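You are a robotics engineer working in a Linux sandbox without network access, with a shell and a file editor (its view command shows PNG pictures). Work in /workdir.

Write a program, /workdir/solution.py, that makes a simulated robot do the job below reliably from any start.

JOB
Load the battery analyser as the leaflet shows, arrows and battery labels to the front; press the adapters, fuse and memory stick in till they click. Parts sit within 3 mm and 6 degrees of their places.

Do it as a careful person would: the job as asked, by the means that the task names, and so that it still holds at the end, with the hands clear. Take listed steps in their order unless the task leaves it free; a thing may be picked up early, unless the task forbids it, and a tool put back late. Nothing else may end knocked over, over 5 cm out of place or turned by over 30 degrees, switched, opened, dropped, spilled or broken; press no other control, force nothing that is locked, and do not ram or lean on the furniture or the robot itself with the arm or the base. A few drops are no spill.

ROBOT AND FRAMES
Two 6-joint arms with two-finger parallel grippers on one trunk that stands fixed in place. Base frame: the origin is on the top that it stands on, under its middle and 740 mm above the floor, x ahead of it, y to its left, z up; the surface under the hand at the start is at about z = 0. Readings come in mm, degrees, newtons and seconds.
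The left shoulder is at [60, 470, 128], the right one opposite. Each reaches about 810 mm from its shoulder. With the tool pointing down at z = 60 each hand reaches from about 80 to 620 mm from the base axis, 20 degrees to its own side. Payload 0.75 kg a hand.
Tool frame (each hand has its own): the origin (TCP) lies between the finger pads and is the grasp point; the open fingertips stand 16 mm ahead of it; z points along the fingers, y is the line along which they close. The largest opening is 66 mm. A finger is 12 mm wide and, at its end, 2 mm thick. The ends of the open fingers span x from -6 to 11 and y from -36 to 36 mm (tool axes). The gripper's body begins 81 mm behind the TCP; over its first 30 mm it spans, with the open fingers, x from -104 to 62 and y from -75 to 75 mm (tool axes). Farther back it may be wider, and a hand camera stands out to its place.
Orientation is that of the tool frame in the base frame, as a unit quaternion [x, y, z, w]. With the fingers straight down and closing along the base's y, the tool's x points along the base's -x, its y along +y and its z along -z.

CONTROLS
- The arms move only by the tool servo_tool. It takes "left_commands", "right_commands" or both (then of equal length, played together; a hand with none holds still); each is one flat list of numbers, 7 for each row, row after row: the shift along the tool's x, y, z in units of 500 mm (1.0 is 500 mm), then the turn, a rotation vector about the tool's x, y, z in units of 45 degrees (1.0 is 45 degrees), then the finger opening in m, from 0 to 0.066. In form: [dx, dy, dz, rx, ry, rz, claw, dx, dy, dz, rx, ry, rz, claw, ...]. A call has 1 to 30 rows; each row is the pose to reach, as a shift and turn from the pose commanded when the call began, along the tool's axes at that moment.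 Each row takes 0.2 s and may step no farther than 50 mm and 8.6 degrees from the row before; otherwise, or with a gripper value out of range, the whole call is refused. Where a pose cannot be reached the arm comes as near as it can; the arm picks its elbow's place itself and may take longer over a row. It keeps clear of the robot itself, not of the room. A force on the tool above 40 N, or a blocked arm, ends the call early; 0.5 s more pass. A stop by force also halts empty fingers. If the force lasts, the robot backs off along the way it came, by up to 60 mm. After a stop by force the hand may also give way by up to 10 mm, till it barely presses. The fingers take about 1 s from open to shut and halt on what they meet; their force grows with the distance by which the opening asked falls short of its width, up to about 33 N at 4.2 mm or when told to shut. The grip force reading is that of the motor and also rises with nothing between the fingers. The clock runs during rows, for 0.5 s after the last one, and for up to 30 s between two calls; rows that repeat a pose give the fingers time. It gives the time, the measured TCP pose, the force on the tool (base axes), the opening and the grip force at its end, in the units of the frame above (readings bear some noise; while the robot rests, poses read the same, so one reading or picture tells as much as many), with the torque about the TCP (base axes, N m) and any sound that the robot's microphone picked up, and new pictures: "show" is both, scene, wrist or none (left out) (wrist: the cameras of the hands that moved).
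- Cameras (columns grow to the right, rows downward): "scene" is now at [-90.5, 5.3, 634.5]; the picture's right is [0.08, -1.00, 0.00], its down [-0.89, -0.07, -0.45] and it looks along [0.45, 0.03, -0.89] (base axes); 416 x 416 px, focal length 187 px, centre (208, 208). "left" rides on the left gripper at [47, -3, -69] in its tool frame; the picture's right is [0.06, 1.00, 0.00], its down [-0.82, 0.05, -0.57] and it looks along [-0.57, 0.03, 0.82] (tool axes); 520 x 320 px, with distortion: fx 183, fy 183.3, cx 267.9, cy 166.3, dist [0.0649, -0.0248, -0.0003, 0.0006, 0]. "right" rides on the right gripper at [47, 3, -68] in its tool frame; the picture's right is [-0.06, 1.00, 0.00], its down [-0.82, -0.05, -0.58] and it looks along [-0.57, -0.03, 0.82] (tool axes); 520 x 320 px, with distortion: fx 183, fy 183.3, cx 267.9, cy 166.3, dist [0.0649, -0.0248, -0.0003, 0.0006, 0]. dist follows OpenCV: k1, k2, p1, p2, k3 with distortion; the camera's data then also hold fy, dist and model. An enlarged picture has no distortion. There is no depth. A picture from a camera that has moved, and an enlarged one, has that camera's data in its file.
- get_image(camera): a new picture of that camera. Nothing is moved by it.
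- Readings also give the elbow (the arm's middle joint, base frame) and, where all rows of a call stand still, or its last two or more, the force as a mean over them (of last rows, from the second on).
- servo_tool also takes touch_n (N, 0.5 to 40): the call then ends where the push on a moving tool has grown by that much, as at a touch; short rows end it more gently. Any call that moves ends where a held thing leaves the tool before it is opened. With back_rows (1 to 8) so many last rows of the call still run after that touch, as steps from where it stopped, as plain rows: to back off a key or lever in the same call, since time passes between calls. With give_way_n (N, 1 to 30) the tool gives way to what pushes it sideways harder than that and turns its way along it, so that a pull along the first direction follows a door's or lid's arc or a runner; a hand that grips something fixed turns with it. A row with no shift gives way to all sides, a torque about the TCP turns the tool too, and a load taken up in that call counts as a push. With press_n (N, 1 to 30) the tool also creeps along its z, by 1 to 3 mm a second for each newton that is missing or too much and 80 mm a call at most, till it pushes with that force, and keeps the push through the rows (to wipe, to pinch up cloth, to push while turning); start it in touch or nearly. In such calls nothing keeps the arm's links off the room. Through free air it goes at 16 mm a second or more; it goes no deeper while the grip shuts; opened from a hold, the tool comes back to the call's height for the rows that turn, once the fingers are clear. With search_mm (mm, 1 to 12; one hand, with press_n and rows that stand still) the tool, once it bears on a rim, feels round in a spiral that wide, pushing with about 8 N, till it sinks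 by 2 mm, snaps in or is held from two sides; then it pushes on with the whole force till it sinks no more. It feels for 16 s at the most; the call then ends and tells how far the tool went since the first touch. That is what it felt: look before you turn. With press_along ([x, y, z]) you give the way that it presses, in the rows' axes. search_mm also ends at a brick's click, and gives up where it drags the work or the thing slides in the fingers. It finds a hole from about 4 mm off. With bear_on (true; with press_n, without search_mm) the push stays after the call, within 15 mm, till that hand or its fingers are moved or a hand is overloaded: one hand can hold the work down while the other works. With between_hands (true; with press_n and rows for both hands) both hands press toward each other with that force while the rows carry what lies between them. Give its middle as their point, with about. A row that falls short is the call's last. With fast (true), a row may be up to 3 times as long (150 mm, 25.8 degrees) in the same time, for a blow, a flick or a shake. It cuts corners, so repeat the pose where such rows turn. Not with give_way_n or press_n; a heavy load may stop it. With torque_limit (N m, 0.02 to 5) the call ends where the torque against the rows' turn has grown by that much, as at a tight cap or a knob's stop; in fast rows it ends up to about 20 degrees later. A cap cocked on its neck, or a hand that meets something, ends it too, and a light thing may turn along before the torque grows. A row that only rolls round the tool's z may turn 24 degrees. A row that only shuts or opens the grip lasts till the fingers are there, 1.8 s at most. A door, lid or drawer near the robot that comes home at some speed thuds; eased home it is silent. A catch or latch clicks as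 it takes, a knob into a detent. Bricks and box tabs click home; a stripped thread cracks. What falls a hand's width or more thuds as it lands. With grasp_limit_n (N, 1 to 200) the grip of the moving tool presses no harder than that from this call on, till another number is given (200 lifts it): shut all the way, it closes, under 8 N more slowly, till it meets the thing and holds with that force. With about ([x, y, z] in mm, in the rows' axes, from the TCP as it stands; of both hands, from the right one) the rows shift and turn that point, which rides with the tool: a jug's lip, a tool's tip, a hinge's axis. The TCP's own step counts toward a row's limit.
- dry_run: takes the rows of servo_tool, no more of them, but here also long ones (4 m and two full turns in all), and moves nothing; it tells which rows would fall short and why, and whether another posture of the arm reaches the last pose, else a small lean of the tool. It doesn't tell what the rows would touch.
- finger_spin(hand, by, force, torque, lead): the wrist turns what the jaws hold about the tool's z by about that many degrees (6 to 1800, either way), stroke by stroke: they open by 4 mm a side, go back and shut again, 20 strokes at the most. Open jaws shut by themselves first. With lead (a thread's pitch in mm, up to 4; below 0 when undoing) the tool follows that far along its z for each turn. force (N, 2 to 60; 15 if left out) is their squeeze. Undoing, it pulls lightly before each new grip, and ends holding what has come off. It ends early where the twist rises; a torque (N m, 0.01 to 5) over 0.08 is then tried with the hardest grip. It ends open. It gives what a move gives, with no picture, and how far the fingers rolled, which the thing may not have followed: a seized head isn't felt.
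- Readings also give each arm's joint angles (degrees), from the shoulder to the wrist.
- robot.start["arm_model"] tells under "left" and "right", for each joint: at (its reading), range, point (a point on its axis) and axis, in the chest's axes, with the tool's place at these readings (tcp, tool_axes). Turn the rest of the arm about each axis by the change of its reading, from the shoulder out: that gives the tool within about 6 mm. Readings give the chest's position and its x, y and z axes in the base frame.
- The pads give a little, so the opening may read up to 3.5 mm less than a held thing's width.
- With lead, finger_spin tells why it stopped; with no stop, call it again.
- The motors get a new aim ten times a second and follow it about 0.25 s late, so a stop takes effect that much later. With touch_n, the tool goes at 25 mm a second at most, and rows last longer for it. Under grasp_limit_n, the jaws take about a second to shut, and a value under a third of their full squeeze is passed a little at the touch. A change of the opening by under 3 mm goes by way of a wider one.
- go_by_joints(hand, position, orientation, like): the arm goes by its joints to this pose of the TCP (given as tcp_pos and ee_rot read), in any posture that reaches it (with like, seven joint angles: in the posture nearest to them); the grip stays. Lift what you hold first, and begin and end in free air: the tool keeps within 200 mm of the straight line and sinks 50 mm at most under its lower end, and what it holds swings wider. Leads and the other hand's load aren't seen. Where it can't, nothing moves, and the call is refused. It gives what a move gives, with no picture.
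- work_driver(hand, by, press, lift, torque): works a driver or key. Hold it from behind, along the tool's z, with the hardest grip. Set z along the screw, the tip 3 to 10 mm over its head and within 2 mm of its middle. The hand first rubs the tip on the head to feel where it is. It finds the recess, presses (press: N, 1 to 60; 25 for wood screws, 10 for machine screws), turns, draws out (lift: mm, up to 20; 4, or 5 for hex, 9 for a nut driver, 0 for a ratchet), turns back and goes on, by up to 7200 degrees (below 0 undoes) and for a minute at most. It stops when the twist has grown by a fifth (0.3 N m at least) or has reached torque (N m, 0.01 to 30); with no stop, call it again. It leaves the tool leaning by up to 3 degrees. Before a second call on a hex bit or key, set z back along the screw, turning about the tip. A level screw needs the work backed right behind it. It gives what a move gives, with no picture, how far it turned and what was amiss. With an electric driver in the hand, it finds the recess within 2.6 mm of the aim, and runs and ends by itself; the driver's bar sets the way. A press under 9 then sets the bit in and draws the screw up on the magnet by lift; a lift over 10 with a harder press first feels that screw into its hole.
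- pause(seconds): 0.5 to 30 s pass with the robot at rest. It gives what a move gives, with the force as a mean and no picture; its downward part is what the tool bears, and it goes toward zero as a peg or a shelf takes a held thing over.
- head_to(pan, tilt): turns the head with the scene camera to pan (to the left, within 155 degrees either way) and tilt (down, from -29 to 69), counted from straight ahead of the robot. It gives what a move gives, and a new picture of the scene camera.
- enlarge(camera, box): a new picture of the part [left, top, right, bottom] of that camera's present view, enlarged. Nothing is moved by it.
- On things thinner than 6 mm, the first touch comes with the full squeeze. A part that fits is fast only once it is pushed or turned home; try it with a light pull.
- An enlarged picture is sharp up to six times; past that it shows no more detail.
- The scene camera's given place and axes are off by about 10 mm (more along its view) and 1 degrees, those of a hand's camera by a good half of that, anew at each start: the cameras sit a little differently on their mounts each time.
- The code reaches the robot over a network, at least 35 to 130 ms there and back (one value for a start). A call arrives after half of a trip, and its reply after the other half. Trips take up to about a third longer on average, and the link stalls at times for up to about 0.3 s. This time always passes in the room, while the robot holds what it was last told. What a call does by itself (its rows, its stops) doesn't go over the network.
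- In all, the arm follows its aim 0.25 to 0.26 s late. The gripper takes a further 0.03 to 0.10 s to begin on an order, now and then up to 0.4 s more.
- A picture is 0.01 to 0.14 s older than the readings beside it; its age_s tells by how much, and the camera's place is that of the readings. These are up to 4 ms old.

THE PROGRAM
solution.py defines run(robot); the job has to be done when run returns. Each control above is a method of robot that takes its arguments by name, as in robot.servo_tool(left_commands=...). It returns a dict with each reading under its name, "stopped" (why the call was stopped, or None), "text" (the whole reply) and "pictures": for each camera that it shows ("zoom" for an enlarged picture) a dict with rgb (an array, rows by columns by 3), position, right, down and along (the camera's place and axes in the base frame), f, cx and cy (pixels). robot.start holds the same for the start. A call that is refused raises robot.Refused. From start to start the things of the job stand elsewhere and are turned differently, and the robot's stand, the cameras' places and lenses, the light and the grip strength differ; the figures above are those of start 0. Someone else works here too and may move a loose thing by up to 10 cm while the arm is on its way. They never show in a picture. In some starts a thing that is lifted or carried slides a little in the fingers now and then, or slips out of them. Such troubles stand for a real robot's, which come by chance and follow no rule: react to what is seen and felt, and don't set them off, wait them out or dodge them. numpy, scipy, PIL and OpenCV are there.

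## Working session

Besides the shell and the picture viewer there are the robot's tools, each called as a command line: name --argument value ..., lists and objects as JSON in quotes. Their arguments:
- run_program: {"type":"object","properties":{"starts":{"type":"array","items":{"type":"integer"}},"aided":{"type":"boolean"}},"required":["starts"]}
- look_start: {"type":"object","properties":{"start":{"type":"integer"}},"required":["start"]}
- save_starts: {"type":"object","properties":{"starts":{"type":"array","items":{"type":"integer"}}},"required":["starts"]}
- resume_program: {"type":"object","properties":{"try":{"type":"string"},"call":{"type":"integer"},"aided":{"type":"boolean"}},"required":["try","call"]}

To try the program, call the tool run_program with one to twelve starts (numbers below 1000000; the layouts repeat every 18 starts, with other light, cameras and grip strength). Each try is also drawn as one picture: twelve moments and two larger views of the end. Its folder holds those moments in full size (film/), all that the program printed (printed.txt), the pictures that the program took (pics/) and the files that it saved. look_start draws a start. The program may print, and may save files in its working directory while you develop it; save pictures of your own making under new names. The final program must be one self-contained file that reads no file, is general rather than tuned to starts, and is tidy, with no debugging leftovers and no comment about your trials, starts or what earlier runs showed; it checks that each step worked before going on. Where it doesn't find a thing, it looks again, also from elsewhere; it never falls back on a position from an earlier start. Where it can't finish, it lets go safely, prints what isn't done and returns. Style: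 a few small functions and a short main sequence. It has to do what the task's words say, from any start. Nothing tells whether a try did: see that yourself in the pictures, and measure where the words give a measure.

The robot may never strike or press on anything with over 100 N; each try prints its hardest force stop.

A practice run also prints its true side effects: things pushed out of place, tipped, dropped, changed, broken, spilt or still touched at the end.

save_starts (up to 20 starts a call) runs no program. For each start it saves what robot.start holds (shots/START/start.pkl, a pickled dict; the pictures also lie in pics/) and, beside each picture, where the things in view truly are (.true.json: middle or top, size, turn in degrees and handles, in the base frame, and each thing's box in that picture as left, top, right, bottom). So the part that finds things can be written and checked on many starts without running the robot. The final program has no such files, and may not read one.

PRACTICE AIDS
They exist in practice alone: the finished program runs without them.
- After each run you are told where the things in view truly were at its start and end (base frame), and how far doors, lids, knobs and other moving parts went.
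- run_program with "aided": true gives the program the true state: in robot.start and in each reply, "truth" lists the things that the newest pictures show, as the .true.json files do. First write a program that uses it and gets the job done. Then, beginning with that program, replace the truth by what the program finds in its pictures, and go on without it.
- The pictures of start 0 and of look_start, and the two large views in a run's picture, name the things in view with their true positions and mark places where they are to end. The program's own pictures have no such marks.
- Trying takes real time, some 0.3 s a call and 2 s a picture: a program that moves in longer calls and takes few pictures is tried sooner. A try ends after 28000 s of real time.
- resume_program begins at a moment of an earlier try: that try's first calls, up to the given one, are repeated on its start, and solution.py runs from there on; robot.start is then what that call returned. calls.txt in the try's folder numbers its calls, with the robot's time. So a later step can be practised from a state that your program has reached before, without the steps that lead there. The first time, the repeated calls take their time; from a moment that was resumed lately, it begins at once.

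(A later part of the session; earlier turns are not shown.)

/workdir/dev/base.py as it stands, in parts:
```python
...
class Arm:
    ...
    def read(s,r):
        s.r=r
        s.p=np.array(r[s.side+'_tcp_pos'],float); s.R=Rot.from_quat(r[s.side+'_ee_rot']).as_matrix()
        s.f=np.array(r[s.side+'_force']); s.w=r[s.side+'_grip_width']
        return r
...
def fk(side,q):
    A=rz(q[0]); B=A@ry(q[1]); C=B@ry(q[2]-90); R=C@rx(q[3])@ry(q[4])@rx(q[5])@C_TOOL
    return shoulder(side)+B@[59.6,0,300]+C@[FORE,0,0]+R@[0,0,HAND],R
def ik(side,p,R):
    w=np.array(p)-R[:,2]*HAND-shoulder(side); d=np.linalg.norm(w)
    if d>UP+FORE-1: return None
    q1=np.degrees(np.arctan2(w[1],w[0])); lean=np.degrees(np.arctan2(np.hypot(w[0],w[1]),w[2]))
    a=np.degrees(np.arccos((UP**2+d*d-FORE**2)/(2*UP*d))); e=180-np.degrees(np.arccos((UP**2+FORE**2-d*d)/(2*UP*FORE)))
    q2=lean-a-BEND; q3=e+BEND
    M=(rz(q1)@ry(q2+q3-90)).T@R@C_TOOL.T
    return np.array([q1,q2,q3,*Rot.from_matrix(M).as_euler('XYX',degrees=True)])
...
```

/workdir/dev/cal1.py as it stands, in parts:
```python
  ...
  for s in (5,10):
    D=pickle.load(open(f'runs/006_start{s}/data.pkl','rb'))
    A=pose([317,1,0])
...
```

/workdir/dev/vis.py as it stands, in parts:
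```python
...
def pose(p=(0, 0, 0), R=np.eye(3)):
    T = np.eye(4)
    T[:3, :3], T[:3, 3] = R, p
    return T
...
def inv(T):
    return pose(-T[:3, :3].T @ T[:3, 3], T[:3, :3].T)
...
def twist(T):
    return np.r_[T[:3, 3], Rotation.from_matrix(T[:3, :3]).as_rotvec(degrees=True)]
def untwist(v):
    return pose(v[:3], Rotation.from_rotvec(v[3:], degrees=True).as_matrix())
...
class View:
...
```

View /workdir/view/a.png

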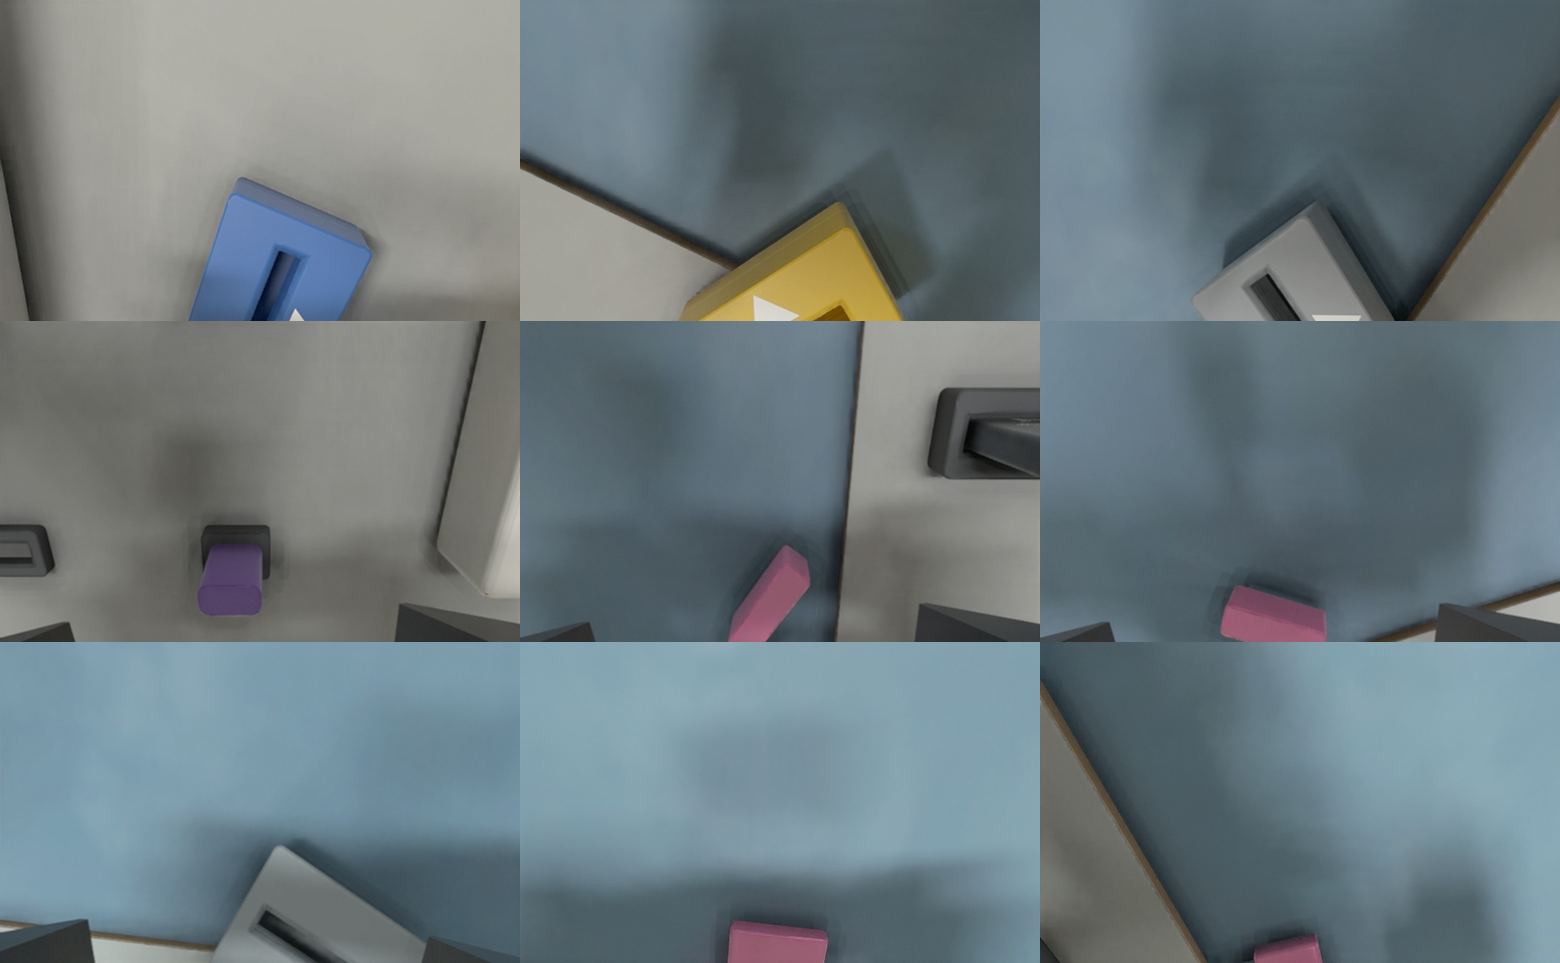

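```bash
cd /workdir; cat > /tmp/t.py <<'E'
import sys,pickle; sys.path.insert(0,'dev')
from vis import *
from base import fk,ik
np.set_printoptions(precision=2,suppress=True,linewidth=200)
def jac(side,q):
    p,R=fk(side,q); J=[]
    for j in range(6):
        p2,R2=fk(side,q+np.eye(6)[j]*0.01); J.append(np.r_[(p2-p)/1000,Rotation.from_matrix(R2@R.T).as_rotvec()]/np.radians(0.01))
    return np.array(J).T
for s in (5,10):
  D=pickle.load(open(f'runs/006_start{s}/data.pkl','rb'))
  for side in('right','left'):
    AL=[d for d in D if d['side']==side]
    Hs=[pose(d['r'][side+'_tcp_pos'],Rotation.from_quat(d['r'][side+'_ee_rot']).as_matrix()) for d in AL]
    X=untwist(np.mean([twist(inv(H)@View(d['pics'][0]).T) for H,d in zip(Hs,AL)],0))
    if s==5: print(repr(twist(X)))
    S=[d for d in AL if len(d['pics'])==1]
    steps=[np.zeros(3)]+[np.eye(3)[ax]*d for ax in range(3) for d in (1,1,1,1,1,5,-1,-1,-1,-1,-1,-5)]
    E=[];W=[];Q=[]
    for k,(d,st) in enumerate(zip(S,steps)):
        H=View(d['pics'][0]).T@inv(X)
        if k==0: p,R=H[:3,3].copy(),H[:3,:3]
        r=d['r']; p=p+st; qc=ik(side,p,R); q=ik(side,H[:3,3],H[:3,:3])
        E.append(qc-q);W.append(np.r_[r[side+'_force'],r[side+'_moment']]);Q.append(q)
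    E=np.array(E);W=np.array(W);Q=np.array(Q); J=jac(side,Q.mean(0))
    A=np.c_[W[:,:3],np.ones(len(W))]; c=np.linalg.lstsq(A,E,rcond=None)[0]
    print(s,side,'std e',E.std(0),'res',(E-A@c).std(0)); print((c[:3].T*10).ravel()); 
    if s==5 and side=='right':
        print(J[:3].T.ravel())
        for k in range(1,len(E)): print(steps[k],Q[k]-Q[k-1],E[k]-E.mean(0),W[k,:3])
E
python3 /tmp/t.py
```

```text
array([ 47.27,   2.36, -68.3 , -26.85, -28.54,  90.13])
5 right std e [0.15 0.51 0.28 0.09 0.19 0.16] res [0.1  0.1  0.11 0.07 0.11 0.1 ]
[ 1.65 -1.24 -0.05 -0.75 -0.22  1.13  0.01  0.25  0.65 -0.62  0.47  0.07 -0.91  0.51 -0.24  1.65 -1.22 -0.22]
[-0.37  0.25  0.    0.    0.   -0.45 -0.17 -0.22 -0.33 -0.13  0.12  0.03 -0.13 -0.14 -0.04  0.    0.    0.  ]
[1. 0. 0.] [-0.02  0.2   0.03  0.    0.   -0.03] [-0.26  0.71  0.06  0.12  0.11 -0.26] [-3.  -3.6  0.2]
[1. 0. 0.] [-0.21  0.18 -0.03  0.04 -0.01 -0.21] [-0.17  0.64 -0.07  0.1   0.18 -0.16] [-4.3 -5.1  0.3]
[1. 0. 0.] [-0.04  0.14  0.05  0.01 -0.05 -0.05] [-0.23  0.62 -0.28  0.11  0.29 -0.22] [-6.3 -6.3 -1.5]
[1. 0. 0.] [-0.13  0.03 -0.03  0.03  0.   -0.13] [-0.22  0.7  -0.41  0.09  0.36 -0.19] [-6.5 -7.2 -1.5]
[1. 0. 0.] [-0.19  0.19 -0.15  0.02  0.11 -0.14] [-0.14  0.62 -0.43  0.09  0.31 -0.16] [-7.4 -8.9 -2.5]
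[5. 0. 0.] [-0.53  0.57 -0.85  0.06  0.41 -0.49] [-0.16  0.62 -0.39  0.12  0.22 -0.19] [-7.2 -8.4 -3.2]
[-1. -0. -0.] [-0.    0.01 -0.04  0.01  0.02 -0.01] [-0.04  0.49 -0.18  0.1   0.14 -0.08] [-6.2 -9.4 -2.9]
[-1. -0. -0.] [-0. -0.  0.  0. -0. -0.] [ 0.07  0.38 -0.02  0.08  0.08  0.02] [-1.7 -1.7 -0.6]
[-1. -0. -0.] [-0.    0.01  0.01  0.   -0.    0.  ] [0.18 0.25 0.14 0.06 0.02 0.13] [1.  1.1 2. ]
[-1. -0. -0.] [ 0.01  0.    0.02 -0.   -0.    0.01] [ 0.27  0.13  0.28  0.04 -0.05  0.22] [4.6 4.6 2.2]
[-1. -0. -0.] [ 0.16  0.03  0.21 -0.01 -0.    0.11] [ 0.23 -0.01  0.23  0.03 -0.11  0.22] [5.  5.9 2. ]
[-5. -0. -0.] [ 0.6  -0.    0.58 -0.02 -0.22  0.56] [ 0.18 -0.57  0.45 -0.05 -0.21  0.2 ] [7.9 9.3 1.6]
[0. 1. 0.] [ 0.06 -0.02  0.03 -0.   -0.01  0.13] [ 0.2  -0.41  0.22 -0.07 -0.16  0.17] [ 4.2  5.  -1. ]
[0. 1. 0.] [ 0.11 -0.03  0.01 -0.    0.02  0.14] [ 0.17 -0.23  0.01 -0.1  -0.14  0.14] [ 2.4  2.4 -0.4]
[0. 1. 0.] [ 0.04 -0.01 -0.01 -0.   -0.01  0.01] [ 0.22 -0.08 -0.18 -0.12 -0.09  0.24] [-1.5 -3.1 -3.2]
[0. 1. 0.] [ 0.16  0.05 -0.07 -0.   -0.01  0.17] [ 0.14  0.01 -0.31 -0.14 -0.04  0.17] [-2.3 -4.1 -3.9]
[0. 1. 0.] [-0.    0.   -0.04 -0.    0.01 -0.  ] [ 0.23  0.16 -0.47 -0.16 -0.01  0.27] [-2.6 -3.7 -3.3]
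[0. 5. 0.] [ 0.49  0.16 -1.14 -0.13  0.09  0.63] [ 0.16  0.72 -0.36 -0.16  0.12  0.16] [-6.7 -9.3 -2.4]
[-0. -1. -0.] [-0.    0.02 -0.04 -0.01  0.02  0.  ] [ 0.08  0.56 -0.11 -0.12  0.06  0.05] [-4.4 -6.  -2.2]
[-0. -1. -0.] [ 0.01  0.02 -0.02 -0.    0.01  0.01] [-0.02  0.4   0.11 -0.1   0.01 -0.06] [0.3 1.5 1.8]
[-0. -1. -0.] [ 0.   -0.01  0.04  0.   -0.01 -0.  ] [-0.1   0.27  0.28 -0.07 -0.02 -0.16] [1.1 2.  1.1]
[-0. -1. -0.] [-0.   -0.01  0.02 -0.    0.01 -0.05] [-0.18  0.13  0.47 -0.05 -0.08 -0.22] [3.1 4.4 1.7]
[-0. -1. -0.] [-0.04 -0.    0.19 -0.02  0.01 -0.1 ] [-0.23 -0.01  0.48 -0.01 -0.13 -0.22] [3.9 5.8 1.5]
[-0. -5. -0.] [-0.43 -0.06  1.16 -0.   -0.1  -0.51] [-0.23 -0.67  0.33  0.12 -0.24 -0.23] [ 7.8 12.   0.6]
[0. 0. 1.] [-0.25 -0.03  0.02  0.03 -0.01 -0.2 ] [ 0.02 -0.69  0.19  0.07 -0.06  0.01] [ 7.4  9.7 -1.8]
[0. 0. 1.] [-0.01 -0.06 -0.01  0.01  0.03 -0.01] [ 0.03 -0.68  0.07  0.05  0.09  0.05] [ 3.6  4.9 -4.2]
[0. 0. 1.] [ 0.02 -0.03  0.04  0.    0.04  0.01] [ 0.   -0.7  -0.1   0.03  0.23  0.08] [ 2.9  4.3 -5.1]
[0. 0. 1.] [ 0.01 -0.05 -0.02 -0.    0.18  0.01] [-0.   -0.69 -0.22  0.02  0.22  0.11] [ 2.7  4.2 -6.2]
[0. 0. 1.] [ 0.   -0.13 -0.01  0.    0.14  0.03] [-0.   -0.61 -0.33 -0.    0.26  0.13] [ 3.3  4.3 -5.7]
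[0. 0. 5.] [ 0.01 -0.18 -0.63  0.01  1.02  0.19] [-0.02 -0.66 -0.37 -0.09  0.12  0.12] [ 1.3  1.4 -7. ]
[-0. -0. -1.] [-0.   -0.03 -0.01 -0.    0.01  0.  ] [-0.02 -0.58 -0.22 -0.07 -0.07  0.08] [ 2.   3.1 -4.1]
[-0. -0. -1.] [-0.01 -0.02 -0.02 -0.   -0.   -0.01] [-0.01 -0.52 -0.07 -0.05 -0.24  0.05] [ 5.   5.6 -1.3]
[-0. -0. -1.] [-0.01 -0.07  0.03 -0.01 -0.17  0.  ] [ 0.   -0.4   0.04 -0.03 -0.24  0.01] [ 6.4  7.6 -0.8]
[-0. -0. -1.] [ 0.01 -0.01 -0.01 -0.01 -0.14  0.01] [-0.   -0.35  0.18 -0.01 -0.28 -0.04] [ 8.   9.8 -0.5]
[-0. -0. -1.] [-0.   -0.03  0.03 -0.   -0.12 -0.  ] [-0.   -0.27  0.28  0.01 -0.33 -0.07] [6.1 7.7 1.9]
[-0. -0. -5.] [-0.03  0.02  0.44  0.02 -0.82 -0.08] [ 0.02 -0.05  0.49  0.07 -0.38 -0.17] [4.4 6.7 2. ]
array([ 47.22,  -2.2 , -68.42, -28.14, -26.43,  83.63])
5 left std e [0.14 0.53 0.41 0.09 0.17 0.16] res [0.08 0.1  0.1  0.07 0.08 0.11]
[-1.41 -1.16  0.14 -0.55  0.47  0.96 -0.27 -0.5   0.84  0.61  0.52 -0.01 -0.19 -0.08 -0.39 -1.22 -1.    0.19]
10 right std e [0.16 0.52 0.3  0.11 0.18 0.17] res [0.1  0.1  0.11 0.07 0.12 0.13]
[ 1.38 -1.11  0.12 -0.63 -0.52  1.13 -0.03  0.41  0.56 -0.68  0.61 -0.15 -0.02 -0.25 -0.05  1.39 -1.1   0.  ]
10 left std e [0.15 0.5  0.33 0.12 0.2  0.17] res [0.12 0.1  0.08 0.1  0.15 0.14]
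[-0.9  -0.7   0.18 -0.7   0.37  1.19  0.31 -0.05  0.65  0.02  0.06 -0.11 -0.67 -0.36 -0.06 -0.71 -0.52  0.4 ]
```

```bash
cd /workdir; ls; ls dev runs; cat dev/base.py; cat dev/vis.py
```

```text
dev
pics
runs
shots
solution.py
start0
view
dev:
G.pkl
base.py
cal1.pkl
cal1.py
cal2.py
cal3.pkl
cal3.py
cal4.py
mont.py
vis.py

runs:
002_start1
003_start2
004_start0
004_start1
004_start1000
004_start13
004_start14
004_start16
004_start17
004_start18
004_start3
004_start4
004_start5
004_start8
005_start3
006_start10
006_start5
007_start10
007_start4
import numpy as np, pickle, json
from scipy.spatial.transform import Rotation as Rot
DOWN=np.diag([-1.,1,-1])
def rz(d): return Rot.from_euler('z',d,degrees=True).as_matrix()
def rx(d): return Rot.from_euler('x',d,degrees=True).as_matrix()
def ry(d): return Rot.from_euler('y',d,degrees=True).as_matrix()
class Arm:
    def __init__(s,robot,side):
        s.robot=robot; s.side=side; s.claw=0.066; s.read(robot.start)
    def read(s,r):
        s.r=r
        s.p=np.array(r[s.side+'_tcp_pos'],float); s.R=Rot.from_quat(r[s.side+'_ee_rot']).as_matrix()
        s.f=np.array(r[s.side+'_force']); s.w=r[s.side+'_grip_width']
        return r
    def rel(s,dp,dR=np.eye(3),claw=None,step=30,hold=0,**kw):
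        if claw is not None: s.claw=claw
        d=s.R.T@np.array(dp,float); w=Rot.from_matrix(s.R.T@dR@s.R).as_rotvec(degrees=True)
        n=int(max(1,np.ceil(np.linalg.norm(d)/step),np.ceil(np.linalg.norm(w)/8)))
        rows=[]
        for i in list(range(1,n+1))+[n]*hold: rows+=list(d*i/n/500)+list(w*i/n/45)+[s.claw]
        return s.read(s.robot.servo_tool(**{s.side+'_commands':[float(x) for x in rows]},**kw))
    def go(s,p,R=None,n=1,**kw):
        for i in range(n):
            r=s.rel(np.array(p)-s.p,np.eye(3) if R is None else R@s.R.T,**kw)
        return r
    def st(s): return f"{s.side} t={s.r['time_s']} p={s.p} rot={np.round(Rot.from_matrix(s.R@DOWN.T).as_rotvec(degrees=True),2)} f={s.f} w={s.w} stop={s.r['stopped']}"
def proj(pic,P):
    d=np.array(P,float)-pic['position']
    z=d@pic['along']; x=d@pic['right']/z; y=d@pic['down']/z
    if 'dist' in pic:
        k1,k2,p1,p2,k3=pic['dist']; r2=x*x+y*y; g=1+k1*r2+k2*r2*r2
        x,y=x*g+2*p1*x*y+p2*(r2+2*x*x),y*g+p1*(r2+2*y*y)+2*p2*x*y
    return np.array([pic['cx']+pic['f']*x,pic['cy']+pic.get('fy',pic['f'])*y])
C_TOOL=np.array([[0,0,1],[0,1,0],[-1,0,0.]])
UP,FORE,HAND=np.hypot(59.6,300),300.,199.7
BEND=np.degrees(np.arctan2(59.6,300))
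def shoulder(side): return np.array([60,470 if side=='left' else -470,128.])
def fk(side,q):
    A=rz(q[0]); B=A@ry(q[1]); C=B@ry(q[2]-90); R=C@rx(q[3])@ry(q[4])@rx(q[5])@C_TOOL
    return shoulder(side)+B@[59.6,0,300]+C@[FORE,0,0]+R@[0,0,HAND],R
def ik(side,p,R):
    w=np.array(p)-R[:,2]*HAND-shoulder(side); d=np.linalg.norm(w)
    if d>UP+FORE-1: return None
    q1=np.degrees(np.arctan2(w[1],w[0])); lean=np.degrees(np.arctan2(np.hypot(w[0],w[1]),w[2]))
    a=np.degrees(np.arccos((UP**2+d*d-FORE**2)/(2*UP*d))); e=180-np.degrees(np.arccos((UP**2+FORE**2-d*d)/(2*UP*FORE)))
    q2=lean-a-BEND; q3=e+BEND
    M=(rz(q1)@ry(q2+q3-90)).T@R@C_TOOL.T
    return np.array([q1,q2,q3,*Rot.from_matrix(M).as_euler('XYX',degrees=True)])
def joints(side,r):
    q=np.delete(np.array(r[side+'_joint angles'],float),2)
    return q*([-1,1,1,-1,1,-1] if side=='left' else 1)
def jgo(A,p,R,**kw):
    q0=ik(A.side,A.p,A.R); q1=ik(A.side,p,R)
    n=int(max(2,np.abs(q1-q0).max()/5,np.linalg.norm(np.array(p)-A.p)/25))
    P=[fk(A.side,q0+(q1-q0)*i/n) for i in range(1,n+1)]
    for k in range(0,n,25):
        p0,R0=(A.p,A.R) if k==0 else P[k-1]; rows=[]
        for pp,RR in P[k:k+25]: rows+=list(R0.T@(pp-p0)/500)+list(Rot.from_matrix(R0.T@RR).as_rotvec(degrees=True)/45)+[A.claw]
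        A.read(A.robot.servo_tool(**{A.side+'_commands':[float(x) for x in rows]},**kw))
import itertools, cv2, numpy as np
from collections import namedtuple
from scipy.spatial.transform import Rotation

def pose(p=(0, 0, 0), R=np.eye(3)):
    T = np.eye(4)
    T[:3, :3], T[:3, 3] = R, p
    return T
def turn(axis, degrees):
    return pose(R=Rotation.from_euler(axis, degrees, degrees=True).as_matrix())
def inv(T):
    return pose(-T[:3, :3].T @ T[:3, 3], T[:3, :3].T)
def apply(T, points):
    return np.asarray(points) @ T[:3, :3].T + T[:3, 3]
def twist(T):
    return np.r_[T[:3, 3], Rotation.from_matrix(T[:3, :3]).as_rotvec(degrees=True)]
def untwist(v):
    return pose(v[:3], Rotation.from_rotvec(v[3:], degrees=True).as_matrix())
def unit(v):
    return v / np.maximum(np.linalg.norm(v, axis=-1, keepdims=True), 1e-9)

Block = namedtuple("Block", "centre half radius kind foot")
def block(x, y, z0, depth, width, z1, kind, radius=0.8, foot=True):
    return Block(np.array([x, y, (z0 + z1) / 2]), np.array([depth, width, z1 - z0]) / 2, radius, kind, foot)

class View:
    def __init__(self, pic):
        self.rgb = pic["rgb"]
        self.img = cv2.GaussianBlur(self.rgb.astype(np.float32), (0, 0), 0.8)
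        self.f = np.array([pic["f"], pic.get("fy", pic["f"])])
        self.centre = np.array([pic["cx"], pic["cy"]]) + PIX
        self.dist = np.array(pic.get("dist", np.zeros(5)), float)
        self.T = pose(pic["position"], Rotation.from_matrix(np.c_[pic["right"], pic["down"], pic["along"]]).as_matrix())
        self.free = np.ones(self.rgb.shape[:2], bool)
    def project(self, P):
        xy = np.clip(P[..., :2] / np.maximum(P[..., 2:], 1e-3), -1.8, 1.8) if self.dist.any() else P[..., :2] / np.maximum(P[..., 2:], 1e-3)
        r2 = np.minimum((xy ** 2).sum(-1, keepdims=True), 3.0)
        k1, k2, p1, p2, _ = self.dist
        skew = 2 * xy * (xy @ [p2, p1])[..., None] + r2 * [p2, p1]
        return (xy * (1 + k1 * r2 + k2 * r2 * r2) + skew) * self.f + self.centre
    def sees(self, uv, margin=3):
        h, w = self.free.shape
        inside = ((uv > margin) & (uv < [w - 1 - margin, h - 1 - margin])).all(-1)
        u, v = np.clip(uv, 0, [w - 1, h - 1]).astype(int).T
        return inside & self.free[v, u]
    def sample(self, uv):
        uv = uv.astype(np.float32)
        return cv2.remap(self.img, uv[..., 0], uv[..., 1], cv2.INTER_LINEAR, borderMode=cv2.BORDER_REPLICATE)
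PIX = -0.5

def hidden(points, eye, blocks, shrink=0.0):
    out = np.zeros(len(points), bool)
    ray = eye - points
    ray = np.where(np.abs(ray) < 1e-6, 1e-6, ray)
    for b in blocks:
        if b.half.min() > 0.3:
            a, c = (b.centre - b.half + shrink - points) / ray, (b.centre + b.half - shrink - points) / ray
            near, far = np.minimum(a, c).max(1), np.maximum(a, c).min(1)
            out |= (near < far) & (far > 0) & (near < 1)
    return out

def edges(b, eye, f, spacing=5, counts=None):
    """Outline samples: points, tangents, outward directions."""
    P, Tn, N, K = [], [], [], []
    core = np.maximum(b.half - b.radius, 0)
    rel = eye - b.centre
    for k, (i, j) in enumerate(((1, 2), (2, 0), (0, 1))):
        reach = b.half[k] - b.radius - 1.0
        if reach <= 0: continue
        for si, sj in itertools.product((-1, 1), repeat=2):
            r = 0 if b.foot and (2, -1) in ((i, si), (j, sj)) else b.radius
            corner = np.zeros(3); corner[i], corner[j] = si * (b.half[i] - r), sj * (b.half[j] - r)
            to_eye = rel - corner
            fi, fj = to_eye[i] * si > r, to_eye[j] * sj > r
            if not (fi or fj) or (fi and fj): continue
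            n = int(np.clip(2 * reach * f / np.linalg.norm(to_eye) / spacing, 2, 30))
            t = np.eye(3)[k]
            out = unit(np.cross(t, to_eye))
            out *= np.sign(out[i] * si + out[j] * sj)
            s = (np.arange(n) + 0.5) / n * 2 - 1
            P.append(b.centre + corner + out * r + np.outer(s * reach, t)); Tn.append(np.tile(t, (n, 1))); N.append(np.tile(out, (n, 1)))
            K.append(np.c_[np.full(n,k),np.full(n,si),np.full(n,sj),s])
    if not P: return np.zeros((0,3)),np.zeros((0,3)),np.zeros((0,3)),np.zeros((0,4))
    return np.vstack(P), np.vstack(Tn), np.vstack(N), np.vstack(K)

def samples(view, T, blocks, spacing=5):
    """T: object -> camera"""
    eye = inv(T)[:3, 3]
    out = []
    for n, b in enumerate(blocks):
        if b.kind is None: continue
        P, t, o, K = edges(b, eye, view.f[0], spacing)
        out.append(np.c_[P, t, o, np.full(len(P), b.kind), np.full(len(P), n), K])
    S = np.vstack(out)
    Pc = apply(T, S[:, :3]); S = S[(Pc[:, 2] > 15) & view.sees(view.project(Pc))]
    probe = S[:, :3] + 0.7 * S[:, 6:9] + 1.5 * unit(eye - S[:, :3])
    S = S[~hidden(probe, eye, blocks, 0.3)]
    return S

def normals(view, T, S):
    Pc = apply(T, S[:, :3]); uv = view.project(Pc)
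    t = unit(view.project(apply(T, S[:, :3] + 0.1 * S[:, 3:6])) - uv)
    n = t[:, ::-1] * [1, -1]
    n *= np.sign(((view.project(apply(T, S[:, :3] + 0.1 * S[:, 6:9])) - uv) * n).sum(1))[:, None]
    return Pc, uv, t, n

def strength(view, uv, t, n, kind, reach):
    s = np.arange(-reach - 2, reach + 3)
    line = uv[:, None] + s[:, None] * n[:, None]
    prof = sum(view.sample(line + d * t[:, None]) for d in (-1.5, 0, 1.5)) / 3
    d = prof[:, 2:] - prof[:, :-2]
    g = np.where(kind[:, None] == 0, np.sqrt((d ** 2).mean(-1)), np.maximum(d.mean(-1) * kind[:, None], 0))
    level = (prof[:, 2:] + prof[:, :-2]).mean(-1) / 2 + 15
    return g, level

def match(view, uv, t, n, kind, reach):
    g, level = strength(view, uv, t, n, kind, reach)
    a, b, c = g[:, :-2], g[:, 1:-1], g[:, 2:]
    s = np.arange(-reach, reach + 1)
    contrast = b / level[:, 1:-1]
    score = np.where((b >= a) & (b > c) & (b > 2), np.sqrt(contrast) * np.exp(-0.5 * (s / reach) ** 2), 0)
    k = score.argmax(1); i = np.arange(len(k))
    a, b, c = a[i, k], b[i, k], c[i, k]
    off = s[k] + 0.5 * (a - c) / np.minimum(a - 2 * b + c, -1e-6)
    w = np.where(score[i, k] > 0, np.clip(contrast[i, k] / 0.15, 0, 1), 0)
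    return np.where(w > 0, off, 0), w

def jacobian(view, T, S, Pc, n):
    """d(offset)/d(twist of object, own axes, mm and degrees)"""
    nf = n * view.f
    g = np.c_[nf, -(nf * Pc[:, :2]).sum(1) / Pc[:, 2]] / Pc[:, 2:] @ T[:3, :3]
    return np.c_[g, np.radians(np.cross(S[:, :3], g))]

def fit(view, T, blocks, sigma, reaches=(12, 8, 5, 3, 2), prior=None):
    prior = T if prior is None else prior
    info = np.diag(1 / np.asarray(sigma, float) ** 2)
    for reach in reaches:
        S = samples(view, T, blocks)
        if len(S) < 8: return T, 0, 0
        Pc, uv, t, n = normals(view, T, S)
        off, w = match(view, uv, t, n, S[:, 9], reach)
        J = jacobian(view, T, S, Pc, n)
        d = np.zeros(6); e0 = twist(inv(prior) @ T)
        for c in (reach, reach / 2, reach / 3, reach / 4, reach/4):
            r = off - J @ d
            W = w / (1 + (r / c) ** 2) ** 2 / (c * c * 4)
            H = J.T @ (J * W[:, None]) + info
            d = np.linalg.solve(H, J.T @ (W * off) - info @ e0)
        T = T @ untwist(d)
    r = off - J @ d
    return T, float((w * (np.abs(r) < 1)).sum() / len(r)), len(r)

def shift_search(view, T, blocks, span):
    """Turn the camera so that the model's outline lies best on the picture's edges."""
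    S = samples(view, T, blocks, 8)
    if len(S) < 8: return []
    Pc, uv, t, n = normals(view, T, S)
    step = max(span / 14, 1.5)
    L = cv2.GaussianBlur(np.log(view.img.mean(-1) + 15), (0, 0), step * 0.7)
    gy, gx = np.gradient(L * step)
    a = np.arange(-span, span + 1, step); du, dv = np.meshgrid(a, a)
    U = (uv[:, :1] + du.ravel()).astype(np.float32); V = (uv[:, 1:] + dv.ravel()).astype(np.float32)
    g = cv2.remap(gx, U, V, cv2.INTER_LINEAR) * n[:, :1] + cv2.remap(gy, U, V, cv2.INTER_LINEAR) * n[:, 1:]
    g = np.where(S[:, 9:10] == 0, np.abs(g), g * S[:, 9:10])
    score = np.clip(g, -0.1, 0.25).mean(0).reshape(du.shape)
    peaks = np.argwhere(score >= cv2.dilate(score.astype(np.float32), np.ones((5, 5))) - 1e-6)
    peaks = sorted(peaks, key=lambda p: -score[tuple(p)])[:3]
    out = []
    mid = (uv.mean(0) - view.centre) / view.f
    for i, j in peaks:
        R = Rotation.align_vectors([np.r_[mid + np.array([du[i, j], dv[i, j]]) / view.f, 1]], [np.r_[mid, 1]])[0].as_matrix()
        out.append(pose(R=R) @ T)
    return out

def draw(view, T, blocks, scale=2, img=None, col=(0,255,0)):
    if img is None: img = cv2.resize((255*(view.rgb/255.)**0.7).astype('uint8'), None, fx=scale, fy=scale, interpolation=cv2.INTER_CUBIC)
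    S = samples(view, T, blocks)
    if len(S):
        Pc, uv, t, n = normals(view, T, S)
        off, w = match(view, uv, t, n, S[:, 9], 3)
        for p, o, ww in zip(uv, off, w):
            cv2.circle(img, tuple(np.round(((p + .5) * scale - .5) * 16).astype(int)), 16, col if abs(o) < 1 and ww > .3 else (255, 0, 0), -1, cv2.LINE_AA, 4)
    return img
```

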